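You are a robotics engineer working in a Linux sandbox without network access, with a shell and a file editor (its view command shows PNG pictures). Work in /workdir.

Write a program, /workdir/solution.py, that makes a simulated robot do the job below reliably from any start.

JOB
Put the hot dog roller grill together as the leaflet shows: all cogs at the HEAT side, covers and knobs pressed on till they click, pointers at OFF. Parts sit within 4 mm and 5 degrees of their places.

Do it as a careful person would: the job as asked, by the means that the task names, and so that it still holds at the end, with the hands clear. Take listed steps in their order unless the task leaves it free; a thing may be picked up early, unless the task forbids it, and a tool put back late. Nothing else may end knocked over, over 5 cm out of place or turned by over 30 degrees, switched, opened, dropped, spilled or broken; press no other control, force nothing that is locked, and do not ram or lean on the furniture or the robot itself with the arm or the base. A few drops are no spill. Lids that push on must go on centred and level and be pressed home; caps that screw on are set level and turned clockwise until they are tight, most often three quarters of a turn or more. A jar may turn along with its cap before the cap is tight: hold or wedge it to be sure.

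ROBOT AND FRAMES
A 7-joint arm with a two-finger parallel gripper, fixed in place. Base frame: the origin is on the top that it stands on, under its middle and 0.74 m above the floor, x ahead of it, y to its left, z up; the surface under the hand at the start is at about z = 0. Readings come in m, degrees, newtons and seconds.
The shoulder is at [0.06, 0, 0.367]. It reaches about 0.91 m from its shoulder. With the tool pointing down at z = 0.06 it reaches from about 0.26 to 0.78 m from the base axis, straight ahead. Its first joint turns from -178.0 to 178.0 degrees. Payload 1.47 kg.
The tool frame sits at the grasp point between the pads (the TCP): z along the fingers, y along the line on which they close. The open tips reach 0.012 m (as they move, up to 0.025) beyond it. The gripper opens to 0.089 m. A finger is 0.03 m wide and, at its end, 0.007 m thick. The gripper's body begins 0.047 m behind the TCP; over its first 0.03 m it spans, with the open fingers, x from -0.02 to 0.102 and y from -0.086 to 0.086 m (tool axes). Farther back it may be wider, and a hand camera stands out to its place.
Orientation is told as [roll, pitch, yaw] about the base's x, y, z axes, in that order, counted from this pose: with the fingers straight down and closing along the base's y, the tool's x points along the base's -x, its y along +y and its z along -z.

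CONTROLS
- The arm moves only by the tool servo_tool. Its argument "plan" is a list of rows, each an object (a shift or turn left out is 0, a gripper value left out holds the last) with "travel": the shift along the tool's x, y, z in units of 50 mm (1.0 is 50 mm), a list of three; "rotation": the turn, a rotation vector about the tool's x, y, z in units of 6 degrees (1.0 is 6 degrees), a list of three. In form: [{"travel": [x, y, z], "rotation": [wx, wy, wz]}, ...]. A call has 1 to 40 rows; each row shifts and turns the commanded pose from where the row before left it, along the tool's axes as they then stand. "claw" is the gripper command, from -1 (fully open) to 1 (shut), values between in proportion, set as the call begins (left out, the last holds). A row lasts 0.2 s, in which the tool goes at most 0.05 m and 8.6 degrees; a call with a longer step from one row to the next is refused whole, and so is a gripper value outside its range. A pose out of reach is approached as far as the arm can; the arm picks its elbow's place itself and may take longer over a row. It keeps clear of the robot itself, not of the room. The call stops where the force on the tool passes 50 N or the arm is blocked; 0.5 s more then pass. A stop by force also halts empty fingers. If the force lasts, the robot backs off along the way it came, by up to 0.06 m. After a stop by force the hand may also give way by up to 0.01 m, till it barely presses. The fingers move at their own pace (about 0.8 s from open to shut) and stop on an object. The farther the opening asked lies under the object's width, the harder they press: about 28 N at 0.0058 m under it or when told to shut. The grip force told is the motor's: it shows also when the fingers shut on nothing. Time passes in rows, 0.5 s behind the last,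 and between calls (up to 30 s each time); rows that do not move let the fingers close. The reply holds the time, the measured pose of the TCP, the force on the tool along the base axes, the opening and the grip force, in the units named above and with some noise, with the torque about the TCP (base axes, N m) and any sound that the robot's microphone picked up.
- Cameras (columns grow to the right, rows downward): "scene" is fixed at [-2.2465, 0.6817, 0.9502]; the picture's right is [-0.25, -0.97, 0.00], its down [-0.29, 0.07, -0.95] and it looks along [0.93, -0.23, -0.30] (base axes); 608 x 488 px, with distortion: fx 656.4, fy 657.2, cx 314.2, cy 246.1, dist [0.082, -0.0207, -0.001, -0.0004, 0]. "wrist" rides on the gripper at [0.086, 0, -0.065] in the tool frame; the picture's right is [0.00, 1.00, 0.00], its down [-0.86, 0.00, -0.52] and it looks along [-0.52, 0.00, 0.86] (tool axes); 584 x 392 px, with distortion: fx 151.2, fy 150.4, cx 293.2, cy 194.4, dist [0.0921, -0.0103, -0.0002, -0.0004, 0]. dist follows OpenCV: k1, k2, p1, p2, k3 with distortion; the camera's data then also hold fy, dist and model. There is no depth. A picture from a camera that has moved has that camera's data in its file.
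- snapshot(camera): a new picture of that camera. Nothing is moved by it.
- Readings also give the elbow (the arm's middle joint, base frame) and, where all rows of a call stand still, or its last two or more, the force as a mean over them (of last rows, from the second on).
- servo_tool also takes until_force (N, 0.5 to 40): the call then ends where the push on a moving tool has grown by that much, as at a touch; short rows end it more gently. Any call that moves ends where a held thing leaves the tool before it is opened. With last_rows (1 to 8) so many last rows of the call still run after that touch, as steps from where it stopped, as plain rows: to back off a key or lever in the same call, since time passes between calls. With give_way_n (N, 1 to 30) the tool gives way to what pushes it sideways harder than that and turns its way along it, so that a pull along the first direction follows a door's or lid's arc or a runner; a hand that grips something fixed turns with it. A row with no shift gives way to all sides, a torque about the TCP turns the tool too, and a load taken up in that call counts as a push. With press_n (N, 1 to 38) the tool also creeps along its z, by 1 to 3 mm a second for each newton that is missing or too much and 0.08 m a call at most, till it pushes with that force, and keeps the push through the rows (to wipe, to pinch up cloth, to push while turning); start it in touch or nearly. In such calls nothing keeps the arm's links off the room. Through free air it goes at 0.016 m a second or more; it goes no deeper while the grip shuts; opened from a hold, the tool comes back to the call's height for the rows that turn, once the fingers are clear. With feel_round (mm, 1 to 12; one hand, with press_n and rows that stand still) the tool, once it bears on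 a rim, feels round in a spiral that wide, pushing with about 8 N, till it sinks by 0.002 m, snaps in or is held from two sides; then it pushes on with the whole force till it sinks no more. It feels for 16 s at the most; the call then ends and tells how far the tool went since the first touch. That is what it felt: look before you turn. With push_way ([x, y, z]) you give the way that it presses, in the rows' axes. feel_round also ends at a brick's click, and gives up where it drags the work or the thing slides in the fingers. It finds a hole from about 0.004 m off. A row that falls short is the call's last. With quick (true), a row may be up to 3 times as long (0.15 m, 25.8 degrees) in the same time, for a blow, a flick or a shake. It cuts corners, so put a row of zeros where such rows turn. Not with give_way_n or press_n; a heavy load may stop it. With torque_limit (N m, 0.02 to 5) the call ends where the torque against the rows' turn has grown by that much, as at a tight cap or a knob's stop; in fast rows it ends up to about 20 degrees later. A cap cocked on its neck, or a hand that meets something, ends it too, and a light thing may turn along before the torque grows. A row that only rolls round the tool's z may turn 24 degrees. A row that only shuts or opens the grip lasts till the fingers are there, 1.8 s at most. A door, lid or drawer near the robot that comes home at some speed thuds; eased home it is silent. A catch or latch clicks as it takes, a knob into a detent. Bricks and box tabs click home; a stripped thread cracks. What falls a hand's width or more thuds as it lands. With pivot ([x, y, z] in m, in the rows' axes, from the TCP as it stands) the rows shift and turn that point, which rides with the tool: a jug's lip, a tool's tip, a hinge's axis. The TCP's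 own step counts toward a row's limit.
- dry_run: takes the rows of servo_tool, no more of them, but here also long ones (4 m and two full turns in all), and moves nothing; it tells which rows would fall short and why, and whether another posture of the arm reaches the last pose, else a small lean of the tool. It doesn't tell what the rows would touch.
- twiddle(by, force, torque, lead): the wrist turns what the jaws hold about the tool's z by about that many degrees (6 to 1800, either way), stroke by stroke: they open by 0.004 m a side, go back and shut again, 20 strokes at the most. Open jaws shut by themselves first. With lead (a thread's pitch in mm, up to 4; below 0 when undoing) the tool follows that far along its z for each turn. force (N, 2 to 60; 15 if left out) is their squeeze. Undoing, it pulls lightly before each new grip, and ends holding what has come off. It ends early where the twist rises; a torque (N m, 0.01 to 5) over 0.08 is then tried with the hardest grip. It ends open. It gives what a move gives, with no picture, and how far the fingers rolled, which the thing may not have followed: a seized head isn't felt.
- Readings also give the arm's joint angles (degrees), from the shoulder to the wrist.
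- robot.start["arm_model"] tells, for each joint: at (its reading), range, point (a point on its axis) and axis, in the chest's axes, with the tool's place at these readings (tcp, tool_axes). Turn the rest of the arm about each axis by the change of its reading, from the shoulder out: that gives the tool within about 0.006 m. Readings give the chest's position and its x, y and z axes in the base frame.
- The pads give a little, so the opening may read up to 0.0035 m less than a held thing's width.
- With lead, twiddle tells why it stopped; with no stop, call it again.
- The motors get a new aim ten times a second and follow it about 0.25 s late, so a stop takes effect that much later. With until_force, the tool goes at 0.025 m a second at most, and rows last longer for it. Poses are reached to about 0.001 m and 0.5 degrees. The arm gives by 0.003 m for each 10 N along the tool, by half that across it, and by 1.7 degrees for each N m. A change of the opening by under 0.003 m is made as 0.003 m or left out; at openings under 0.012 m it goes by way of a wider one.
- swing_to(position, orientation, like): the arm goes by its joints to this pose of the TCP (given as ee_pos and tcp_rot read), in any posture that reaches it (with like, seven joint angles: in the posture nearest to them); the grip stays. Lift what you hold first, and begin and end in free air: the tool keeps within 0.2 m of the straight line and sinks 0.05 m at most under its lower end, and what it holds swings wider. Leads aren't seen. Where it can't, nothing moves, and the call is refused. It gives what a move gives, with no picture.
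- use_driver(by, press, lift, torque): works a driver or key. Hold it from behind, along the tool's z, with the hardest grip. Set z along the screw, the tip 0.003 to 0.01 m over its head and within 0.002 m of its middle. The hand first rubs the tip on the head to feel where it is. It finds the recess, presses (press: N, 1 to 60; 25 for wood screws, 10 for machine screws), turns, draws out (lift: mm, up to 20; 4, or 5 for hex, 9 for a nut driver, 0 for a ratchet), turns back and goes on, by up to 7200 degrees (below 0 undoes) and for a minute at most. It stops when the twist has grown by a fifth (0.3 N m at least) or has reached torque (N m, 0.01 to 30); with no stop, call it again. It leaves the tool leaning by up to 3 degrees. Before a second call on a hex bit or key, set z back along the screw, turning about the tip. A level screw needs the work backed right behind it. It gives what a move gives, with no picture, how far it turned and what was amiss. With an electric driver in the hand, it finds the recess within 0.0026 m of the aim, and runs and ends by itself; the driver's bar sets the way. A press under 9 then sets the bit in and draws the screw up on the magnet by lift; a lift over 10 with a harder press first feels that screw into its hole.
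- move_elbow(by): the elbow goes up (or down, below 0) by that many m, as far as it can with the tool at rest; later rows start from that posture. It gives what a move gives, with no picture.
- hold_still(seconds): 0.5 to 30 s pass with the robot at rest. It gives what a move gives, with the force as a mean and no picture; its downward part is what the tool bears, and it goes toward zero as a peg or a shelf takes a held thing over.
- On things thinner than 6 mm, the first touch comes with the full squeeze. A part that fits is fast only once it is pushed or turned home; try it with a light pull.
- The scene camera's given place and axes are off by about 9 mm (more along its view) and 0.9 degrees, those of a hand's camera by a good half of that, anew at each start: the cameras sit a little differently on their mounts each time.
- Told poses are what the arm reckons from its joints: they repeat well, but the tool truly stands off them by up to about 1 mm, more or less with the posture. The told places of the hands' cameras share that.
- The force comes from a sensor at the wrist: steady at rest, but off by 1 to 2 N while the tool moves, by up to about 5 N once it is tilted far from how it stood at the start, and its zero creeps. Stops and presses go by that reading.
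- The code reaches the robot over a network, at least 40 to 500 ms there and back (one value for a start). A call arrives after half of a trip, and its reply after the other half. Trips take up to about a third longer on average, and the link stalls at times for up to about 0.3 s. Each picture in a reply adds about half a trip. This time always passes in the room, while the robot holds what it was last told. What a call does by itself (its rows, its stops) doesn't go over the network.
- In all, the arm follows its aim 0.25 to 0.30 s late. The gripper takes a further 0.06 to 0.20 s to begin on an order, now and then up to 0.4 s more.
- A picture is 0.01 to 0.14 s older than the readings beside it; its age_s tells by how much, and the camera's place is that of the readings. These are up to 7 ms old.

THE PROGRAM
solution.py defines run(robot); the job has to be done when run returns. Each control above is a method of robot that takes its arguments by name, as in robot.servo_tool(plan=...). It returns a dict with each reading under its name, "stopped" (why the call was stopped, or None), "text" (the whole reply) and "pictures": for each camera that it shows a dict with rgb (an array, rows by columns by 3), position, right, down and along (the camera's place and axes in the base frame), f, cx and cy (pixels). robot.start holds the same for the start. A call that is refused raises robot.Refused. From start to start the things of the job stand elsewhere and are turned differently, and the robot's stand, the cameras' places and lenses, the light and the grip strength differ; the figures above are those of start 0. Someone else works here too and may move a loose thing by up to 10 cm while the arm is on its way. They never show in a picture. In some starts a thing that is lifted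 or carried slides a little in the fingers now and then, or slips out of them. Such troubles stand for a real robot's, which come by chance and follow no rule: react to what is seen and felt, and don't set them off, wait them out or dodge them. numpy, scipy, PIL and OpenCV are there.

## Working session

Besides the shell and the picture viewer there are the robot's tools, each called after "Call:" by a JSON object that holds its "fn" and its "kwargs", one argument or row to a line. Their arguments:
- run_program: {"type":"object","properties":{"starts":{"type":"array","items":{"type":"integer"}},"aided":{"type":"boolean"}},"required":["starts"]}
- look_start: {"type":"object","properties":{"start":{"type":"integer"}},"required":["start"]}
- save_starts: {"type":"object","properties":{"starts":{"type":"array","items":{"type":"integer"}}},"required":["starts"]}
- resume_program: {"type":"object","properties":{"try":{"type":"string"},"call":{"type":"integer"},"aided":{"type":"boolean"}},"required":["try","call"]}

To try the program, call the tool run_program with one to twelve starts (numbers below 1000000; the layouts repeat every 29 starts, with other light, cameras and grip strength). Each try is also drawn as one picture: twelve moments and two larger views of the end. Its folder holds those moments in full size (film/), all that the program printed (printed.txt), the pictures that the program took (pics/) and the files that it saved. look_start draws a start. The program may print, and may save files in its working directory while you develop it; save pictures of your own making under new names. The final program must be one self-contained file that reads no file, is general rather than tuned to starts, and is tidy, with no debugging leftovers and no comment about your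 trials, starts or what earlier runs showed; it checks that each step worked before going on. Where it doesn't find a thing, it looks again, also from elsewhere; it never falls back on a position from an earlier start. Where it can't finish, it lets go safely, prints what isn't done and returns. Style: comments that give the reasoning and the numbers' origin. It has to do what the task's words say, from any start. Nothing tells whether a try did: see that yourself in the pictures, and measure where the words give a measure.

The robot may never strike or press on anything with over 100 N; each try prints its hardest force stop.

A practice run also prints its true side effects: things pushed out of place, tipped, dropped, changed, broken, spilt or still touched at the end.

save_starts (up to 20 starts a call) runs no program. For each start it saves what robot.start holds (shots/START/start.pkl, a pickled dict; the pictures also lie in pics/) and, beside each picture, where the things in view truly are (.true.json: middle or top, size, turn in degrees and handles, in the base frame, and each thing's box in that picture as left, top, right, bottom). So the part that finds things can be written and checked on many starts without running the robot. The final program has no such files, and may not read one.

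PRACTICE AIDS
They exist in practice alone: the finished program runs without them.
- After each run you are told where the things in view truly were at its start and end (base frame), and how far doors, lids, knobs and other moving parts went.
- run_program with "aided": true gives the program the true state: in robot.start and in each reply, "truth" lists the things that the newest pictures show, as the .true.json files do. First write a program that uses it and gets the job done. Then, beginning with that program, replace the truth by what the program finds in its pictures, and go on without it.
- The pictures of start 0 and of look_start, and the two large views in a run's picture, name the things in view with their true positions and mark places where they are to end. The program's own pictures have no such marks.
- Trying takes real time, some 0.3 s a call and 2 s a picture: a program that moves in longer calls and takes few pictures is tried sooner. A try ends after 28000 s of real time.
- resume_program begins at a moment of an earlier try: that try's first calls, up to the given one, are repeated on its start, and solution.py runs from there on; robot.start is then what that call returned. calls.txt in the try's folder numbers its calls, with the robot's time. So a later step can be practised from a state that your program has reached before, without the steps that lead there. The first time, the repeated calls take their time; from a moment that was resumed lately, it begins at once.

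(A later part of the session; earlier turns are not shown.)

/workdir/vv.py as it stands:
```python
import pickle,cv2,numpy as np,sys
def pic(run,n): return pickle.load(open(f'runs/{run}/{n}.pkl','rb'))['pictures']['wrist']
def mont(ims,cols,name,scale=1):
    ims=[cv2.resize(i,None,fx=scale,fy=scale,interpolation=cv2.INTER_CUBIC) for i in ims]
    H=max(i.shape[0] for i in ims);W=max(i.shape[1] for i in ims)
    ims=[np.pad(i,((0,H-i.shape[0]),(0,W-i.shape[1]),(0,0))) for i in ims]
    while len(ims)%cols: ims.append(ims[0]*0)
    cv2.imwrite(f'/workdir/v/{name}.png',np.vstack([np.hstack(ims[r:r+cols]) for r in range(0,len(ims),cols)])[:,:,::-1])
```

```bash
cd /workdir && cat src/c_models.py src/d_arm.py
```

```text
# ---------------------------------------------------------------- the grill
# Its frame: on the table under its middle, x toward SPEED, y toward the rear.
# All sizes (mm) were measured in calibrated pictures from the wrist camera.

GRILL_WALLS = [box((s * 105, s * 134), (-73, 133), (0, 99)) for s in (-1, 1)]
GRILL_BODY = box((-135, 135), (-134, 134), (0, 50))
# The walls with their steel bearing blocks, and the pins for the covers.
GRILL_SOLIDS = ([GRILL_BODY] + [box((s * 102, s * 135), (-74, 134), (0, 100)) for s in (-1, 1)]
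                + [box((x - 4, x + 4), (y - 4, y + 4), (100, 109))
                   for x in (-120, 120) for y in (-62, 122)])


def grill_edges(to_camera):
    """Borders of the red paint, which lies to the left of each edge."""
    x, y, _ = inv(to_camera)[:3, 3] / MM
    edges = [[(-100, -77, 50.4), (100, -77, 50.4)],         # the cream panel
             [(126, -130.9, 50.4), (-126, -130.9, 50.4)]]
    if y < 125:                                             # the floor's rear edge
        edges.append([(100, 133.2, 48.7), (-100, 133.2, 48.7)])
    for s in (-1, 1):
        side = [[(128, -80, 50.4), (128, -128, 50.4)]]      # the panel's end
        # steel beside red on the wall's top, between the slots
        side += [[(120.3, k + 9, 100.2), (120.3, k - 9, 100.2)] for k in (-24, 12, 48, 84)]
        if s * x < 125:                                     # outer edges, as outlines only
            side += [[(134.3, -130, 48.7), (134.3, -80, 48.7)],
                     [(134.6, -70, 100.2), (134.6, 130, 100.2)]]
        edges += list((np.array(side) * [s, 1, 1])[:, ::s])
    return [('green', np.array(edges, float) * MM, 3 * MM, GRILL_WALLS)]


# ---------------------------------------------------------------- the parts
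# A part's frame has its origin in the middle of its underside (a roller's on its
# axis) and x along its length (a knob's along its pointer, a roller's away from its cog).

DOWN = np.diag([-1.0, 1.0, -1.0, 1.0])      # the tool at orientation [0, 0, 0]
TIP = 0.025         # the tips' reach beyond the TCP at openings of up to 40 mm


def pinch(x, y, z, pitch):
    """The tool with its tips at a point (mm), closing along y, its camera toward -x.
    A pitch (degrees) above 0 raises the camera."""
    return frame(x * MM, y * MM, z * MM) @ tilt(about_y=pitch) @ frame(z=TIP) @ DOWN


def corner_drop(pitch):
    """How much lower (mm) a pitch brings the corner of a 30 mm wide finger."""
    return 15 * abs(np.sin(np.radians(pitch)))


def along_x(radius, x0, x1):
    """Corners of a cylinder (mm) round the x axis."""
    return np.vstack([ring(radius, x, n=24) for x in (x0, x1)])[:, [2, 0, 1]]


class Part:
    """What all kinds of parts share. Each kind gives:
    size        its footprint (m), and bulk, a box round it;
    rest        the height of its origin where it lies loose;
    width       what the fingers hold, and opening, how far they open for it;
    grasps()    (tool pose in its frame, cost, whether it can be put in like that);
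    likenesses  turns after which it looks the same;
    edges(M)    its model for fit().
    """
    rest = 0.0
    black = False
    likely = 0.6
    ranges = {0: (10, 2), 1: (8, 2), 5: (3, 1.5)}
    likenesses = [np.eye(4)]

    def layer(self, ground):
        return ground.solid * (ground.dark if self.black else 1 - ground.red)

    def guesses(self, pose, views, screens):
        """Full poses for a footprint that was found on a map."""
        return [pose]


class Pan(Part):
    name = 'drip pan'
    size, bulk = (0.16, 0.16), box((-80, 80), (-80, 80), (0, 18))
    yaws = np.arange(0, 90, 5)
    width, opening, release = 0.003, 0.024, 0.014
    hover, seated, clicks = 0.015, 0.003, False
    slide = (3, 0.5, 2, 1.5, 2, 0.5)
    likenesses = [frame(yaw=a) for a in (0, 90, 180, 270)]
    # The outside of the wall mirrors its surroundings, so the rim makes the outline.
    rim = np.vstack([ring(9, 18, 71 * sx, 71 * sy, n=16)[4 * k + np.arange(5) - 16]
                     for k, (sx, sy) in enumerate([(1, 1), (-1, 1), (-1, -1), (1, -1)])])

    def edges(self, to_camera):
        return [('warmth', loop(self.rim), 3 * MM, [])]

    def grasps(self):
        # By the middle of a wall, with the tips just higher than the 4 mm guides.
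        return [(frame(0, 0.0785, 0, spin) @ pinch(0, 0, 5.5 + corner_drop(pitch), pitch), 0, True)
                for spin in (0, 180) for pitch in (0, -12, 12)]


class Roller(Part):
    name = 'roller'
    size, bulk = (0.2, 0.023), box((-119, 119), (-13, 13), (-13, 13))
    yaws = np.arange(0, 180, 4)
    rest = 0.02             # 14 mm on the table, 24 mm in the cradle
    likely = 0.4
    ranges = {0: (15, 2.5), 1: (8, 2), 2: (5, 5), 5: (4, 2)}
    width, opening, release = 0.023, 0.036, 0.028
    hover, seated, clicks = 0.034, 0.008, False
    slide = (2, 0, 0, 0, 0, 0)
    likenesses = [tilt(about_x=a) for a in range(-35, 36, 5)]
    barrel, cog = along_x(11.5, -90, 100), along_x(15.3, -101, -90)
    axles = [along_x(4, 100, 118.6), along_x(4, -118.6, -101)]
    barrel_box, cog_box = box((-89, 99), (-10, 10), (-10, 10)), box((-103, -88), (-13, 13), (-13, 13))

    def edges(self, to_camera):
        groups = [('warmth', outline(self.barrel, to_camera), 3 * MM, [self.cog_box]),
                  ('red', outline(self.cog, to_camera), 1.5 * MM, [self.barrel_box])]
        roots = [box((-103, 102), (-11, 11), (-11, 11))]
        return groups + [('warmth', outline(a, to_camera), 1.5 * MM, roots) for a in self.axles]

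    def layer(self, ground):
        return super().layer(ground) * (1 - 0.5 * ground.dark)

    def guesses(self, pose, views, screens):
        return [pose, pose @ frame(yaw=180)]

    def grasps(self):
        # 22 mm off the middle, which brings the axle's end into the camera's view.
        return [(frame(yaw=spin) @ pinch(-22, 0, -depth, pitch), 7 - depth, True)
                for spin in (0, 180) for pitch in (0, -10, 12, 24) for depth in (7, 4)]


class Cover(Part):
    name = 'bearing cover'
    size, bulk = (0.208, 0.03), box((-104, 104), (-15, 15), (0, 16))
    yaws = np.arange(0, 180, 4)
    black = True
    width, opening, release = 0.03, 0.044, 0.04
    hover, seated, clicks = 0.018, 0.005, True
    slide = (3, 0.3, 3, 0, 2, 0.3)
    likenesses = [np.eye(4), frame(yaw=180)]
    holes = np.vstack([loop(ring(4.4, 16, x, n=16)) for x in (-92, 92)])

    def edges(self, to_camera):
        return [('red', outline(corners(self.bulk), to_camera), 3 * MM, []),
                ('red', self.holes, 3 * MM, [])]

    def grasps(self):
        # The tips stay 5 mm over its underside, clear of the cogs. Held near an end or
        # with leaning pads it can only be brought nearer, to be taken anew.
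        out = [(pinch(-14, 0, 5 + corner_drop(pitch), pitch), 0, True) for pitch in (0, -10, 10, 20)]
        for x, pitch, roll in itertools.product((-55, 0, 55), (0, 15, 30), (0, -14, 14, -24, 24)):
            lift = 2 + corner_drop(pitch) + 29 * abs(np.sin(np.radians(roll)))
            out.append((frame(z=lift * MM) @ tilt(about_x=roll) @ pinch(x, 0, 0, pitch),
                        abs(roll) / 4 + abs(x) / 40, False))
        return out


class Knob(Part):
    name = 'control knob'
    size, bulk = (0.028, 0.028), box((-16, 16), (-16, 16), (0, 20))
    yaws = np.array([0])
    ranges = {}
    likely = 0.7
    black = True
    width, opening, release = 0.03, 0.044, 0.04
    hover, seated, clicks = 0.02, 0.006, True
    slide = (0.7, 0.2, 3, 0, 1, 1.5)
    body = np.vstack([ring(15.5, 0), ring(13.7, 20)])
    # The pointer is lighter than what is round it, so its edges run clockwise.
    pointer = loop(np.array([(0, 1.6, 20), (13, 1.6, 20), (13, -1.6, 20), (0, -1.6, 20)]) * MM)

    def edges(self, to_camera):
        return [('red', outline(self.body, to_camera), 2 * MM, []),
                ('red', self.pointer, 2 * MM, [])]

    def guesses(self, pose, views, screens):
        """The pointer lies along the lightest ray on the top."""
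        pose = search(views, self.edges, pose, {0: (10, 1.5), 1: (10, 1.5)}, screens)
        rays = apply(pose, [ring(r, 20, n=120) for r in (5, 7, 9, 11)])
        light = sum(v.read('red', rays).mean(0) for v in views if v.sees(rays, screens).all())
        return [pose @ frame(yaw=3 * np.argmax(light))]

    def layer(self, ground):
        """Dark patches that are no longer than a knob seen at a slant."""
        dark = ground.dark.astype(np.float32)
        n = int(0.07 / ground.cell)
        y, x = np.mgrid[-n:n + 1, -n:n + 1] / n
        lines = [(abs(x * np.sin(a) - y * np.cos(a)) < 0.6 / n) & (np.hypot(x, y) < 0.5)
                 for a in np.arange(12) * np.pi / 12]
        long = [cv2.morphologyEx(dark, cv2.MORPH_OPEN, k.astype(np.uint8)) for k in lines]
        return dark - np.max(long, 0)

    def grasps(self):
        return [(frame(yaw=spin) @ pinch(0, 0, max(z, 2.5 + corner_drop(pitch)), pitch), z / 4, True)
                for spin in range(0, 360, 5) for pitch in (0, -6, -12, -15, -17, -19, 10, 20, 30)
                for z in ((0, 11) if pitch < 0 else (0,))]


PAN, ROLLER, COVER, KNOB = Pan(), Roller(), Cover(), Knob()


def locate(kind, views, pose, screens):
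    """Settle a part that lies within a centimetre of a pose; the sharpest view first."""
    fits = []
    for guess in kind.guesses(pose, views, screens):
        guess = search(views, kind.edges, guess, kind.ranges, screens)
        fits.append(fit(views, kind.edges, guess, (5, 5, 8 if kind.rest else 0, 0, 0, 5), screens=screens))
    return max(fits, key=lambda f: f[1])


def detect(kind, views, ground, screens):
    """Poses of the parts of a kind that lie on a map, with their shares of good edges."""
    found, layer = [], kind.layer(ground)
    core = filled(np.outer([-0.3, 0.3], [*kind.size, 0]), 0.005)
    for x, y, yaw in ground.match(layer, *kind.size, kind.yaws, 12):
        pose = frame(x, y, kind.rest, yaw)
        marks = apply(pose, filled(kind.bulk, 0.02))
        near = sorted((v for v in views if v.sees(marks, screens).mean() > 0.55),
                      key=lambda v: np.linalg.norm(v.eye[:3, 3] - pose[:3, 3]))[:3]
        if near:
            pose, share = locate(kind, near, pose, screens)
            if ground.read(layer, apply(pose, core)).mean() > 0.5:
                found.append((pose, share))
    return sorted(found, key=lambda f: -f[1])


# ---------------------------------------------------------------- the arm

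SHOULDER = np.array([0.06, 0.0, 0.367])
# From the arm's model: shoulder to elbow, elbow to joint 6, joint 6 to the tool's
# axis, and from there to the TCP.
UPPER_ARM, FOREARM, CRANK, HAND = 0.2977, 0.3512, 0.076, 0.247
OPEN = 0.0888
STILL = {'travel': [0, 0, 0]}


class Trouble(Exception):
    """A step did not go as planned; the caller looks again and retries."""


def polar(T):
    """Distance (m) and bearing (degrees) of a pose from the shoulder's upright."""
    v = T[:2, 3] - SHOULDER[:2]
    return np.hypot(*v), heading(v)


def shifted(T, by):
    """A pose shifted along the base's axes."""
    T = T.copy()
    T[:3, 3] += by
    return T


def raised(T, dz):
    return shifted(T, (0, 0, dz))


def hand_pose(r, bearing, z, roll=0.0, lean=0.0, side=0.0):
    """Fingers down, leaning outward and to the left (degrees). At roll 0 the camera
    is on the outer side."""
    return (frame(*SHOULDER[:2], z, bearing) @ frame(r) @ tilt(side, -lean)
            @ frame(yaw=180 - roll) @ DOWN)


def stance(T):
    """The arguments of hand_pose for a pose. Blending them never takes the wrist's
    roll through its stop at 180 degrees."""
    r, bearing = polar(T)
    R = frame(yaw=-bearing) @ T
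    x, y, z = R[:3, 2]
    lean, side = np.array([x, y]) * np.degrees(np.arccos(min(-z, 1))) / max(np.hypot(x, y), 1e-9)
    roll = -heading((tilt(-side, lean) @ R)[:, 0])
    return np.array([r, bearing, T[2, 3], roll, lean, side])


def wrist(T):
    """Distance from the shoulder's upright and height over the shoulder of joint 6."""
    x, y, z = T[:3, 3] - HAND * T[:3, 2] - SHOULDER
    lean = np.radians(stance(T)[4])
    return np.hypot(x, y) - CRANK * np.cos(lean), z - CRANK * np.sin(lean)


def posture(T):
    """Rough joint angles for a pose, with the elbow up. The constants are the angles
    between the links and the joints' zeros."""
    out, up = wrist(T)
    d = np.clip(np.hypot(out, up), 0.06, UPPER_ARM + FOREARM - 1e-6)
    upper = heading([up, out]) - np.degrees(np.arccos(
        (UPPER_ARM ** 2 + d ** 2 - FOREARM ** 2) / (2 * UPPER_ARM * d)))
    bend = np.degrees(np.arccos(
        (d ** 2 - UPPER_ARM ** 2 - FOREARM ** 2) / (2 * UPPER_ARM * FOREARM)))
    _, bearing, _, roll, lean, _ = stance(T)
    return np.array([bearing, upper - 10.2, 0, bend + 22.9, 0, 167.2 - lean - upper - bend, roll])


def forearm(T):
    """Points along the middle of the links from the elbow to the hand."""
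    bearing, upper = np.radians(posture(T)[:2] + [0, 10.2])
    elbow = SHOULDER + UPPER_ARM * np.array(
        [np.sin(upper) * np.cos(bearing), np.sin(upper) * np.sin(bearing), np.cos(upper)])
    return np.linspace(elbow, T[:3, 3] - HAND * T[:3, 2], 12)


class Arm:
    """The robot's controls in terms of 4 x 4 poses."""

    def __init__(self, robot):
        self.robot, self.state = robot, robot.start
        self.aim = self.tool        # the commanded pose, from which servo rows count
        self.mount = np.eye(4)      # the error of the wrist camera's mount
        self.width = None           # of what the fingers hold

    @property
    def tool(self):
        T = np.eye(4)
        T[:3, :3] = Rotation.from_euler('xyz', self.state['tcp_rot'], degrees=True).as_matrix()
        T[:3, 3] = self.state['ee_pos']
        return T @ DOWN

    @property
    def gap(self):
        return self.state['finger_gap']

    def note(self, reply, aim):
        self.state = reply
        self.aim = self.tool if reply['stopped'] else aim
        # Shut fingers that have lost their thing go on to an opening of 0.
        if self.width and self.gap < self.width / 2:
            self.width = None
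            raise Trouble('the part slipped out of the fingers')

    def look(self):
        picture = self.robot.snapshot(camera='wrist')['pictures']['wrist']
        return View(picture, self.tool, self.gap, self.mount)

    def fingers(self, gap):
        self.width = None
        self.note(self.robot.servo_tool(plan=[STILL], claw=1 - 2 * gap / OPEN), self.aim)

    def servo(self, target, step=0.03, **options):
        """Go straight at about step m a row, and come to rest. Tells whether the call
        was stopped."""
        distance, angle = apart(self.aim, target)
        n = int(np.clip(np.ceil(max(distance / step, angle / 7)), 1, 38))
        move = inv(self.aim) @ target
        turn = Rotation.from_matrix(move[:3, :3]).as_rotvec() / n
        rows = [{'travel': (Rotation.from_rotvec(-k * turn).apply(move[:3, 3]) / n / 0.05).tolist(),
                 'rotation': (np.degrees(turn) / 6).tolist()} for k in range(n)]
        self.note(self.robot.servo_tool(plan=rows + [STILL] * 2, **options), target)
        return bool(self.state['stopped'])

    def swing(self, target):
        """Go by the joints. Servo moves let the elbow drift; low over the work it is
        brought back by only 15 degrees a time, so that the hand keeps its way."""
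        like = posture(target)
        if min(target[2, 3], self.aim[2, 3]) < 0.28:
            drift = self.state['joint angles'] - posture(self.aim)
            like += drift * (1 - 15 / max(abs(drift[2]), 15))
        angles = Rotation.from_matrix((target @ DOWN)[:3, :3]).as_euler('xyz', degrees=True)
        self.note(self.robot.swing_to(position=target[:3, 3].tolist(), like=like.tolist(),
                                      orientation=angles.tolist()), target)

    def glide(self, target):
        """Go round the shoulder through free air, in steps so short that a swing sags
        by less than 1 cm. Swings can't fold the arm as tightly as the servo does."""
        a, b = stance(self.aim), stance(target)
        n = int(np.ceil(max(abs(b - a) / [0.13, 50, 0.13, 170, 25, 25])))
        for k in range(1, n + 1):
            pose = hand_pose(*(a + (b - a) * k / n))
            try:
                if posture(pose)[3] < 176:
                    self.swing(pose)
                    continue
            except self.robot.Refused:
                pass
            self.servo(pose)
        self.servo(target)
```

```bash
cd /workdir && cat src/e_room.py src/f_plan.py
```

```text
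# ---------------------------------------------------------------- the room

BASE = np.eye(4)
# The robot's stand has a plate under which parts can lie, a foot, and the arm's column.
STAND = [box((-135, 133), (-133, 213), (70, 100)), box((-90, 90), (-90, 90), (0, 70)),
         box((2, 118), (-58, 58), (100, 440))]
# The leaflet covers 420 x 193 mm of the table; its face is 303 mm long and leans back 29 degrees.
LEAFLET_FOOT = (0.42, 0.193)
LEAFLET_FACE = frame(y=-0.0965) @ tilt(about_x=-29)
LEAFLET_BOX = box((-210, 210), (0, 150), (0, 303))


def spot_grill(views):
    """The middle of the largest patch of red within the arm's reach."""
    ground = Ground(views, table_hue(views), SHOULDER, 0.64, z=0.06, cell=0.008)
    red = cv2.blur(ground.red, (25, 25))
    return frame(*ground.points[np.unravel_index(red.argmax(), red.shape)][:2])


def find_grill(view, seed, screens=()):
    """The grill's pose, however it is turned, within 6 cm of a seed; and the fit's share."""
    fits = []
    for yaw in range(0, 360, 30):
        pose = search([view], grill_edges, seed @ frame(yaw=yaw), {0: (60, 5), 1: (60, 5), 5: (15, 3)})
        fits.append(fit([view], grill_edges, pose, (10, 10, 10, 0, 0, 3), (4, 3, 2, 1.5), screens))
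    return max(fits, key=lambda f: f[1])


def calibrate(close, others, grill):
    """Find the camera's mount and the grill's pose from views with the wrist at several rolls."""
    seen = []
    for view in close:
        pose = search([view], grill_edges, grill, {0: (21, 3), 1: (21, 3), 2: (10, 5), 5: (2, 2)})
        seen.append(fit([view], grill_edges, pose, (10, 10, 10, 0, 0, 2))[0])
    # A shift of the camera moves the grill's image by as much, in the camera's axes.
    A = np.vstack([np.c_[np.eye(3)[:, :2], -view.eye[:3, :3]] for view in close])
    x = np.linalg.lstsq(A, np.concatenate([T[:3, 3] for T in seen]), rcond=None)[0]
    close[0].mount[:] = close[0].mount @ frame(*x[2:])
    grill = frame(*x[:2], 0, heading(sum(T[:, 0] for T in seen)))
    return fit(close + others, grill_edges, grill, (5, 5, 0, 0, 0, 2), (4, 3, 2, 1.5), calibrate=True)


class Room:
    """What is known of the table and the things on it."""

    def __init__(self, views, grill):
        self.hue = table_hue(views)
        self.grill = grill
        self.loose = []         # (kind, pose) of the parts on the table
        self.placed = []        # (kind, pose on the grill) of the parts that are in
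        ground = self.ground = Ground(views, self.hue, (0.25, 0), 0.9)
        # The table is the hull of the large bare patches.
        bare = cv2.morphologyEx(ground.bare.astype(np.uint8), cv2.MORPH_OPEN, np.ones((7, 7)))
        patches = [p for p in cv2.findContours(bare, cv2.RETR_EXTERNAL, cv2.CHAIN_APPROX_NONE)[0]
                   if cv2.contourArea(p) * ground.cell ** 2 > 0.03]
        table = cv2.fillConvexPoly(np.zeros_like(bare), cv2.convexHull(np.vstack(patches)), 1)
        self.off_table = cv2.distanceTransform(1 - table, cv2.DIST_L2, 5) * ground.cell
        # The leaflet is the one large gap in it besides the grill and the stand.
        known = np.min([distance(ground.points * [1, 1, 0] + [0, 0, z], T, b) for T, b, z in
                        [(grill, GRILL_BODY, 0.02), (BASE, STAND[0], 0.08)]], 0) < 0.01
        gap = ~ground.bare & ~known & (self.off_table < 0.03)
        ground.seen[:] = True
        x, y, yaw = ground.match(gap, *LEAFLET_FOOT, np.arange(0, 180, 2), 1)[0]
        foot = min((frame(x, y, 0, yaw + a) for a in (0, 180)),
                   key=lambda T: apply(inv(T), grill[:3, 3])[1])
        self.leaflet = foot @ LEAFLET_FACE

    def screens(self):
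        """What can hide a loose part."""
        return ([(self.grill, b) for b in GRILL_SOLIDS[:3]] + [(BASE, b) for b in STAND]
                + [(self.leaflet, LEAFLET_BOX)])

    def fitted(self):
        """The parts that are in, as (pose, box)."""
        return [(self.grill @ pose, kind.bulk) for kind, pose in self.placed]

    def obstacles(self):
        return (self.screens() + [(self.grill, b) for b in GRILL_SOLIDS[3:]] + self.fitted()
                + [(pose, kind.bulk) for kind, pose in self.loose])

    def take_stock(self, views):
        """Find all the loose parts anew."""
        screens = self.screens()
        self.ground, higher = (Ground(views, self.hue, (0.25, 0), 0.9, z, screens=screens)
                               for z in (0.014, 0.022))
        self.loose = []
        for kind in (PAN, COVER, ROLLER, KNOB):
            ground = higher if kind.rest else self.ground
            ground.seen &= self.off_table < 0.005
            for pose, share in detect(kind, views, ground, screens):
                # Edges of things that are known already can look like another part.
                marks = apply(pose, filled(kind.bulk, 0.01))
                taken = np.mean(np.min([distance(marks, *o) for o in self.obstacles()], 0) < 0.004)
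                if share > kind.likely - 0.1 and taken < 0.3: print('    stock', kind.name, pose[:3, 3].round(3), round(heading(pose[:, 0])), round(share, 2), round(taken, 2))  # DEV
                if share > kind.likely and taken < 0.15:
                    self.loose.append((kind, pose))


# ---------------------------------------------------------------- planning

first = operator.itemgetter(0)
CARRY = 0.175       # at this height of the TCP a held part clears the grill by 2 cm


@functools.cache
def hand_points(gap):
    """Points (tool frame) through the hand, with 2 mm to spare. The fingers' last 8 mm
    are left out, which come close to what a part lies on by design."""
    half = gap / 2 / MM
    camera = apply(frame(0.086, 0, -0.065) @ tilt(about_y=-31),
                   filled(box((-19, 19), (-19, 19), (-25, 2)), 0.02))
    boxes = [box((-22, 22), (-56, 56), (-77, -45)), box((-38, 38), (-56, 56), (-200, -75)),  # body
             box((-60, 85), (-20, 20), (-124, -82)),                    # the camera's bracket
             box((-14, 14), (-55 - 0.76 * half, 55 + 0.76 * half), (-75, -33))]     # knuckles
    for s in (-1, 1):
        boxes += [box((-15, 15), (s * half, s * (half + 8)), (-5, 17)),
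                  box((-16, 16), (s * half, s * (half + 16)), (-35, -5))]
    return np.vstack([camera] + [filled(b, 0.02) for b in boxes])


def strain(T):
    """A cost for how near a pose is to the arm's limits; infinite beyond them."""
    roll, lean, side = stance(T)[3:]
    out, up = wrist(T)
    # Margins in cm to the stretched arm, and to the folded one (found by dry runs).
    margins = 100 * np.array([0.643 - np.hypot(out, up), out - 0.105])
    if abs(roll) > 160 or margins.min() < 0:
        return np.inf
    return 2 * (roll / 160) ** 4 + np.hypot(lean, 1.5 * side) / 10 + np.sum(np.maximum(2.5 - margins, 0) ** 2) / 2


def crowding(room, poses, points, margin, but=None):
    """A cost for how far within a margin the points that ride with the tool, and the
    forearm, come to things in any of some poses; infinite if they touch."""
    moved = np.vstack([apply(T, points) for T in poses])
    gaps = [distance(moved, T, b).min() for T, b in room.obstacles() if T is not but]
    gaps.append(distance(np.vstack([forearm(T) for T in poses]),
                         room.leaflet, LEAFLET_BOX).min() - 0.055)
    if min(gaps) < 0:
        return np.inf
    # Walls stand right behind some of the table's edges.
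    overhang = room.ground.read(room.off_table, moved).max()
    return 4 * np.sum(np.maximum(1 - np.array(gaps) / margin, 0) ** 2) + 60 * overhang


def stand(room, T, gap, but=None):
    """The cost of going down to a tool pose and working there."""
    cost = strain(T)
    tips = apply(T, corners(box((-15, 15), (-7 - gap / 2 / MM, 7 + gap / 2 / MM), (25, 25))))
    if cost == np.inf or tips[:, 2].min() < 0.0015:
        return np.inf
    return cost + crowding(room, [raised(T, dz) for dz in (0, 0.04, 0.08, 0.12)],
                           hand_points(gap), 0.015, but)


def easiest(room, kind, pose, grasp, gap, but=None):
    """The cost of a grasp on a part at a pose, and the likeness of the part that suits it best."""
    return min(((stand(room, pose @ like @ grasp, gap, but), like) for like in kind.likenesses),
               key=first)


def ways_in(room, kind, goal):
    """For each grasp that can put a part at its goal: (cost, grasp, its pose on the grill)."""
    ways = []
    for grasp, cost, final in kind.grasps():
        if final:
            more, like = easiest(room, kind, room.grill @ goal, grasp, kind.release)
            if more < np.inf:
                ways.append((cost + more, grasp, goal @ like))
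    return sorted(ways, key=first)


def best_way(room, kind, pose, ways):
    """The cheapest of some ways for a part that lies at a pose, with the pick's cost added."""
    best = (np.inf, None, None)
    for cost, grasp, end in ways:
        if cost < best[0]:
            more, like = easiest(room, kind, pose, grasp, kind.opening, pose)
            best = min(best, (cost + more, like @ grasp, end @ inv(like)), key=first)
    return best


def free_spots(room, kind, pose):
    """Poses on bare table in easy reach with room for the fingers, the nearest first."""
    spots = [frame(*hand_pose(r, bearing, 0)[:2, 3], kind.rest, yaw)
             for r in np.arange(0.3, 0.66, 0.05) for bearing in range(-110, 111, 5)
             for yaw in range(0, 360, 30)]
    patch = filled(kind.bulk * [1, 1, 0] + np.outer([-1, 1], [0.025, 0.025, 0]), 0.01)
    bare = room.ground.bare.astype(np.float32)
    for spot in sorted(spots, key=lambda T: apart(T, pose)[0]):
        if room.ground.read(bare, apply(spot, patch)).min() > 0.9:
            yield spot


def way_round(room, kind, pose, ways):
    """For a part that can't go in as it lies: a grasp, and a spot from which it can."""
    picks = sorted(((cost + stand(room, pose @ like @ grasp, kind.opening, pose), like @ grasp)
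                    for grasp, cost, _ in kind.grasps() for like in kind.likenesses), key=first)
    picks = [grasp for cost, grasp in picks if cost < min(picks[0][0] + 2, 1e9)]
    for bound in (6, np.inf):
        for spot in free_spots(room, kind, pose) if picks and ways else ():
            grasp = next((g for g in picks if stand(room, spot @ g, kind.opening, pose) < bound), None)
            if grasp is not None and (best_way(room, kind, spot, ways)[0]
                                      < ways[0][0] + bound):
                return grasp, spot
    raise Trouble(f'there is no way to bring the {kind.name} in')


def sweep(A, B):
    """Poses along the way that Arm.glide takes."""
    a, b = stance(A), stance(B)
    n = int(max(abs(b - a) / [0.02, 3, 0.02, 10, 10, 10])) + 2
    return [hand_pose(*s) for s in np.linspace(a, b, n)]


def route(room, A, B, points):
    """Waypoints through free air between two poses at carrying height or above: the
    direct way if it is free, else by way of an arc nearer to the robot or higher up."""
    routes = [(0, [B])]
    for r, z in itertools.product((0.45, 0.36, 0.28), (CARRY, 0.24, 0.34)):
        arc = [hand_pose(r, s[1], z, s[3]) for s in (stance(A), stance(B))]
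        routes.append((0.5 + 10 * (z - CARRY), arc + [B]))
    best, least = None, np.inf
    for cost, way in routes:
        if cost < least:
            poses = [T for pair in zip([A] + way, way) for T in sweep(*pair)]
            cost += crowding(room, poses, points, 0.025) + 100 * np.mean([strain(T) == np.inf for T in poses])
            if cost < least:
                best, least = way, cost
    if best is None:
        raise Trouble('the way is blocked')
    return best
```

```bash
cd /workdir && cat src/g_job.py dbg.py lib.py tr.sh
```

```text
# ---------------------------------------------------------------- the job

# The leaflet's steps in their order, with each part's pose on the grill.
STEPS = ([(PAN, frame(0, 0.03, 0.05))]
         + [(ROLLER, frame(0.0003, y * MM, 0.086)) for y in (102, 66, 30, -6, -42)]
         + [(COVER, frame(x, 0.03, 0.1, 90)) for x in (-0.12, 0.12)]
         + [(KNOB, frame(x, -0.108, 0.0504, 90)) for x in (-0.085, 0.085)])


def aloft(T):
    return raised(T, max(CARRY - T[2, 3], 0))


class Job:
    def __init__(self, robot):
        self.arm = Arm(robot)
        self.room = None
        self.held = None        # (kind, its pose in the tool's frame)
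        self.surveys = 0

    # ------------------------------------------------------------ looking

    def begin(self):
        """Find the grill, calibrate the camera on it, and map the table."""
        arm = self.arm
        arm.servo(raised(arm.tool, 0.4 - arm.tool[2, 3]))
        arm.swing(hand_pose(0.36, polar(arm.tool)[1], 0.4, 0, 10))
        arm.servo(arm.aim)
        views = [arm.look()]
        bearing = polar(spot_grill(views))[1]
        for turn in (45, -45, 0):
            arm.glide(hand_pose(0.42, bearing + turn, 0.36, 0, 20))
            views.append(arm.look())
        grill, share = find_grill(views[-1], spot_grill(views))
        r, bearing = polar(grill)
        close = []
        for roll in (-100, 0, 100):
            arm.glide(hand_pose(max(r, 0.28), bearing, 0.24, roll))
            close.append(arm.look())
        grill, share = calibrate(close, views, grill)
        print('grill', grill[:2, 3], heading(grill[:, 0]), share, arm.mount[:3, 3], Rotation.from_matrix(arm.mount[:3, :3]).as_rotvec(degrees=True))  # DEV
        _pk.dump((grill, arm.mount), open('cal.pkl', 'wb'))  # DEV
        self.room = Room(views + close, grill)
        self.room.take_stock(views + close)

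    def survey(self):
        """Look over the whole table again, from other places each time."""
        self.surveys += 1
        bearing = polar(self.room.grill)[1] + (0, 14, -14)[self.surveys % 3]
        r, z, lean = ((0.42, 0.34, 20), (0.38, 0.3, 8))[self.surveys % 2]
        views = []
        for turn in (60, 25, -25, -55):
            self.travel(hand_pose(r, bearing + turn, z, 0, lean))
            views.append(self.arm.look())
        self.room.take_stock(views)

    def screens(self):
        """What hides the grill's edges."""
        held = [(self.arm.tool @ self.held[1], self.held[0].bulk)] if self.held else []
        return self.room.fitted() + held

    def check_grill(self, view):
        """The grill stands loose, so make sure that it is where it was."""
        room = self.room
        pose, share = fit([view], grill_edges, room.grill, (3, 3, 0, 0, 0, 1), (4, 3, 2), self.screens())
        print('  check grill', ((inv(room.grill) @ pose)[:3, 3] / MM).round(1), round(heading((inv(room.grill) @ pose)[:, 0]), 2), round(share, 2))  # DEV

    # ------------------------------------------------------------ moving

    def points(self):
        """Points through the hand and what it holds, in the tool's frame."""
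        points = hand_points(round(self.arm.gap, 3))
        if self.held:
            points = np.vstack([points, apply(self.held[1], filled(self.held[0].bulk, 0.02))])
        return points

    def rise(self):
        """Go up to carrying height; draw out first what lies under the stand's plate."""
        start = self.arm.aim
        if start[2, 3] > CARRY - 0.005:
            return
        ways = [(0, start)]
        for yaw, length in itertools.product((0, 90, 180, 270), (0.03, 0.06)):
            way = frame(yaw=heading(start[:, 0]) + yaw)[:3, 0]
            ways.append((3 + 30 * length, shifted(start, way * length)))
        costs = [cost + strain(aloft(T)) + crowding(self.room, sweep(start, T)[1:] + sweep(T, aloft(T)), self.points(), 0.008)
                 for cost, T in ways]
        out = ways[np.argmin(costs)][1]
        if out is not start:
            self.arm.servo(out, 0.01)
        self.arm.servo(aloft(out))

    def travel(self, target):
        self.rise()
        for pose in route(self.room, self.arm.aim, aloft(target), self.points()):
            self.arm.glide(pose)
        self.arm.servo(target)
        distance, angle = apart(self.arm.tool, target)
        if distance > 0.004 or angle > 2:
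            raise Trouble('the arm fell short')

    # ------------------------------------------------------------ picking

    def choose(self, kind, pose, ways):
        """A grasp for a part, and where it goes: onto the grill, or else to a free spot."""
        cost, grasp, end = best_way(self.room, kind, pose, ways)
        if cost < np.inf:
            return grasp, end, True
        return (*way_round(self.room, kind, pose, ways), False)

    def refind(self, kind, pose, views):
        """Settle a loose part on close views; whoever else works here may have moved it."""
        found, share = locate(kind, views, pose, self.room.screens())
        print('  refind', kind.name, ((inv(pose) @ found)[:3, 3] / MM).round(1), round(heading((inv(pose) @ found)[:, 0]), 1), round(share, 2), self.err(kind, found))  # DEV
        if share < kind.likely:
            raise Trouble(f'the {kind.name} is not where it was seen')
        pose[:] = found

    def fetch(self, kind, ways):
        arm, room = self.arm, self.room
        poses = [pose for other, pose in room.loose if other is kind]
        if not poses:
            raise Trouble(f'no {kind.name} is to be seen')
        pose = min(poses, key=lambda T: best_way(room, kind, T, ways)[0])
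        grasp, end, final = self.choose(kind, pose, ways)
        self.travel(raised(pose @ grasp, 0.1))
        arm.fingers(OPEN)
        views = [arm.look()]
        self.refind(kind, pose, views)
        grasp, end, final = self.choose(kind, pose, ways)
        arm.fingers(kind.opening)
        if apart(arm.aim, raised(pose @ grasp, 0.1))[1] > 20:
            self.travel(raised(pose @ grasp, 0.1))
        arm.servo(raised(pose @ grasp, 0.035))
        views.insert(0, arm.look())
        self.refind(kind, pose, views)
        arm.servo(raised(pose @ grasp, 0.03))
        if arm.servo(pose @ grasp, 0.005, until_force=5) and apart(arm.tool, pose @ grasp)[0] > 0.003:
            arm.servo(raised(arm.tool, 0.03))
            raise Trouble(f'the fingers met something over the {kind.name}')
        arm.fingers(0)
        if abs(arm.gap - kind.width) > 0.0025:
            arm.fingers(kind.opening)
            raise Trouble(f'the fingers missed the {kind.name}')
        room.loose = [item for item in room.loose if item[1] is not pose]
        arm.width = kind.width
        self.held = kind, inv(arm.tool) @ pose
        self.measure_grip(arm.look())
        arm.servo(raised(arm.aim, 0.02), 0.005)
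        return end, final

    def measure_grip(self, view):
        """See how the part sits in the fingers, in which it may slide."""
        kind, grip = self.held
        pose, share = fit([view], kind.edges, view.tool @ grip, kind.slide, (4, 3, 2, 1.5), axes=view.tool)
        new = inv(view.tool) @ pose
        print('  grip', ((new[:3, 3] - grip[:3, 3]) / MM).round(1), Rotation.from_matrix(new[:3, :3] @ grip[:3, :3].T).as_rotvec(degrees=True).round(1), round(share, 2), self.err(kind, pose, view.tool))  # DEV
        self.held = kind, new

    # ------------------------------------------------------------ putting in

    def let_go(self):
        self.arm.fingers(self.held[0].release)
        self.held = None
        self.arm.servo(raised(self.arm.aim, 0.045), 0.01)

    def park(self, spot):
        """Set the held part down on the table."""
        kind, grip = self.held
        self.travel(raised(spot @ inv(grip), 0.035))
        self.arm.servo(raised(spot @ inv(grip), -0.012), 0.002, until_force=4)
        self.let_go()
        self.room.loose.append((kind, spot))

    def put_in(self, end):
        arm, room = self.arm, self.room
        kind = self.held[0]

        def place(grill):
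            return grill @ end @ inv(self.held[1])

        self.travel(aloft(place(room.grill)))
        view = arm.look()
        self.measure_grip(view)
        self.check_grill(view)
        for _ in range(3):
            arm.servo(raised(place(room.grill), kind.hover))
            view = arm.look()
            self.measure_grip(view)
            grill, share = fit([view], grill_edges, room.grill, (1, 1, 0.5, 0, 0, 0.2), screens=self.screens())
            print('  local grill', ((inv(room.grill) @ grill)[:3, 3] / MM).round(1), round(heading((inv(room.grill) @ grill)[:, 0]), 2), round(share, 2))  # DEV
            target = place(grill)
            arm.servo(raised(target, kind.hover - 0.003))
            arm.servo(raised(target, -0.005), 0.002, until_force=5)
            print('  touch at', round((arm.tool[2, 3] - target[2, 3]) / MM, 1))  # DEV
            if arm.tool[2, 3] - target[2, 3] < kind.seated:
                break
        else:
            raise Trouble(f'the {kind.name} does not go in')
        clicked = kind.clicks and self.press()
        self.let_go()
        return clicked

    def press(self):
        self.arm.servo(raised(self.arm.aim, -0.016), 0.001, until_force=30)
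        return 'snap' in self.arm.state.get('heard', '')

    def install(self, kind, goal):
        ways = ways_in(self.room, kind, goal)
        for _ in range(8):
            try:
                end, final = self.fetch(kind, ways)
                if not final:
                    self.park(end)
                    continue
                clicked = self.put_in(end)
                view = self.arm.look()
                pose, share = fit([view], kind.edges, self.room.grill @ goal, (3, 3, 2, 0, 0, 3))
                d = inv(self.room.grill @ goal) @ pose
                print('  RESULT', kind.name, clicked, (d[:3, 3] / MM).round(1), round(heading(d[:, 0]), 1), round(share, 2), self.err(kind, self.room.grill @ goal))  # DEV
                self.room.placed.append((kind, goal))
                return True
            except Trouble as trouble:
                print(f'TROUBLE {kind.name}: {trouble}')
                if self.held and not self.arm.width:
                    self.held = None
                    self.arm.look()
                if self.held:
                    self.park(next(free_spots(self.room, kind, self.arm.tool)))
                self.rise()
                self.arm.fingers(OPEN)
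                self.survey()
        return False

    def err(self, kind, pose, axes=None):  # DEV
        return _err(self.arm.robot, kind, pose, axes)  # DEV


def run(robot):
    job = Job(robot)
    job.begin()
    for kind, goal in STEPS:
        print('==', kind.name, goal[:2, 3])  # DEV
        if not job.install(kind, goal):
            print(f'Not done: the {kind.name} and all that comes after it.')
            break
    job.travel(hand_pose(max(polar(job.room.grill)[0], 0.3), polar(job.room.grill)[1], 0.26))
    job.arm.look()


# ==== development only
import pickle as _pk, time as _tm, builtins as _bi
_lines=[]
def print(*a): _lines.append(' '.join(str(x) for x in a))
def _f(v,n=1,s=1): return '['+' '.join(f'{x*s:.{n}f}' for x in v)+']'
class Rec:
    def __init__(s,r):
        s._r=r; s.start=r.start; s.Refused=r.Refused; s.log=[('start',{},r.start)]; s.truth=r.start.get('truth')
    def __getattr__(s,n):
        def f(**k):
            try: out=getattr(s._r,n)(**k)
            except s.Refused as e:
                s.log.append((n,k,str(e))); print(f'  #{len(s.log)-1} {n} REFUSED',e); raise
            s.log.append((n,k,out))
            if out.get('truth'): s.truth=out['truth']
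            kk=' '.join(f"{a[:5]}={len(b) if a=='plan' else (round(b,2) if isinstance(b,float) else b)}" for a,b in k.items() if a not in('position','orientation','like'))
            if n=='snapshot': print(f'  #{len(s.log)-1} snap')
            elif 'ee_pos' in out:
                known=('time_s','ee_pos','tcp_rot','force','moment','finger_gap','grasp_force','joint angles','elbow','chest position','chest axes','text','pictures','truth','stopped','mean force')
                st=(out['stopped'] or '').replace('the force on the tool changed by as much as was asked','TOUCH').split('; the commanded')[0]
                print(f'  #{len(s.log)-1} {n[:5]}',kk,'t%.0f'%out['time_s'],_f(out['ee_pos'],1,1000),_f(out['tcp_rot']),'F'+_f(out['force']),'M'+_f(out['moment'],2),'g%.1f'%(out['finger_gap']*1000),'q'+_f(out['joint angles'],0),st,{a:b for a,b in out.items() if a not in known and not a.startswith(('joints allow','stopped in'))} or '')
            else: print(f'  #{len(s.log)-1} {n}',out.get('text','')[:300])
            return out
        return f
_run=run
def run(robot):
    r=Rec(robot)
    try: _run(r)
    finally:
        _pk.dump(r.log,open('log.pkl','wb'))
        print('cpu',_tm.process_time())
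        open('trace.txt','w').write('\n'.join(_lines)+'\n')
def _err(r,kind,pose,axes=None):
    """truth minus estimate, in the part's (or given) axes"""
    T=[t for t in (r.truth or []) if t['name']==kind.name]
    if not T: return ''
    c=apply(pose,kind.bulk.mean(0))
    t=min(T,key=lambda t:np.linalg.norm(np.array(t['centre'])-c))
    R=(pose if axes is None else axes)[:3,:3]
    a=wrap(t['yaw']+(90 if kind in(COVER,KNOB) else 0)-heading(pose[:,0])); per={PAN:90,COVER:180}.get(kind,360); a=(a+per/2)%per-per/2
    return 'TRUE'+_f(R.T@(np.array(t['centre'])-c),1,1000)+f' yaw{a:.1f} tilt{t["tilt"]}'
import glob,pickle,sys,os
for _f in sorted(glob.glob('/workdir/src/[a-y]_*.py')): exec(compile(open(_f).read(),_f,'exec'))
from vv import mont
def toolpose(r):
    T=np.eye(4); T[:3,:3]=Rotation.from_euler('xyz',r['tcp_rot'],degrees=True).as_matrix()@np.diag([-1.,1,-1]); T[:3,3]=r['ee_pos']; return T
def oldview(run,n,mount):
    d=pickle.load(open(f'/workdir/runs/{run}/{n}.pkl','rb'))
    v=View(d['pictures']['wrist'],toolpose(d['last']),d['last']['finger_gap'],mount); v.info=d; return v
def draw(v,model,pose,screens=(),S=3,reach=2,im=None):
    if im is None: im=cv2.resize(v.rgb,None,fx=S,fy=S,interpolation=cv2.INTER_CUBIC).clip(0,255).astype(np.uint8)
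    for ch,P,n in visible_edges(v,model,pose,screens):
        uv=v.pixels(apply(pose,P))
        o,w=find_edges(v,ch,uv,n,reach)
        for u,oo,ww in zip(uv,o,w):
            c=(0,0,255) if ww<0.15 else ((0,255,0) if abs(oo)<0.7 else (255,0,255))
            cv2.circle(im,tuple(((u+.5)*S*8-4).astype(int)),8,c,-1,cv2.LINE_AA,3)
    return im
def ortho(v,T,O,ex,ey,w,h,res,step=10,lab=''):
    O=np.array(O,float); ex=np.array(ex,float); ey=np.array(ey,float)
    a=(np.arange(int(w/res))+.5)*res; b=(np.arange(int(h/res))+.5)*res
    u=v.pixels(apply(T,(O+a[None,:,None]*ex+b[:,None,None]*ey)*MM)).astype(np.float32)
    im=cv2.remap(v.rgb,u[...,0],u[...,1],cv2.INTER_CUBIC).clip(0,255).astype(np.uint8); ov=im.copy()
    a0=O@np.abs(ex); b0=O@np.abs(ey); sa=ex.sum(); sb=ey.sum()
    for t in range(-300,300,step):
        x=int((t-a0)*sa/res); y=int((t-b0)*sb/res)
        for I in (im,ov):
            if 0<=x<im.shape[1]: cv2.putText(I,str(t),(x+1,10),0,0.33,(0,255,255))
            if 0<=y<im.shape[0]: cv2.putText(I,str(t),(0,y-1),0,0.33,(0,255,255))
        if 0<=x<im.shape[1]: cv2.line(ov,(x,0),(x,9999),(0,255,255),1)
        if 0<=y<im.shape[0]: cv2.line(ov,(0,y),(9999,y),(0,255,255),1)
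    im=cv2.addWeighted(im,0.75,ov,0.25,0); cv2.putText(im,lab,(30,28),0,0.5,(255,255,0))
    return im
def logviews(run,mount):
    L=pickle.load(open(glob.glob(f'/workdir/runs/{run}*/log.pkl')[0],'rb')); V={}; last=L[0][2]
    for i,(n,k,o) in enumerate(L):
        if isinstance(o,dict) and 'ee_pos' in o: last=o
        if n in('snapshot','start'):
            V[i]=View(o['pictures']['wrist'],toolpose(last),last['finger_gap'],mount); V[i].truth=o.get('truth')
    return V
def u8(v): return v.rgb.astype(np.uint8)

def tpose(t):
    k={'drip pan':PAN,'roller':ROLLER,'bearing cover':COVER,'control knob':KNOB}.get(t['name'])
    return k,frame(*t['centre'][:2],t['centre'][2] if k is ROLLER else t['foot_top_z'][0],t['yaw']+(90 if k in(COVER,KNOB) else 0))
def gmap(g): return (np.dstack([g.solid*(1-0.6*g.dark),g.solid*(1-g.red)*(1-0.6*g.dark),g.solid*(1-g.red)])*np.where(g.seen,255,90)[...,None]).astype(np.uint8)[::-1,::-1]
def survey(run):
    d=glob.glob(f'/workdir/runs/{run}*')[0]
    G,m=pickle.load(open(d+'/cal.pkl','rb')); V=logviews(d.split('/')[-1],m); V.pop(0)
    S=list(V.values())[:7]; T={}
    for v in S:
        for x in v.truth or []: T[(x['name'],tuple(x['centre']))]=x
    return G,S,list(T.values())
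def foot(t):
    return apply(frame(*t['centre'][:2],0,t['yaw']),np.array([[1,1,0],[-1,1,0],[-1,-1,0],[1,-1,0]])*np.array(t['size'])/2)
def overlay(im,g,pts,c,closed=True):
    p=((pts[:,:2]-g.origin)/g.cell); n=im.shape[0]-1
    cv2.polylines(im,[np.c_[n-p[:,1],n-p[:,0]].round().astype(np.int32)],closed,c,1)
for d in "$@"; do for f in /workdir/runs/$d*/trace.txt; do echo "--- $f"; grep -v -E "^  #|stock" $f | cut -c1-170; grep -E "REFUSED|left the|passed|blocked" $f | cut -c1-260; done; done
```

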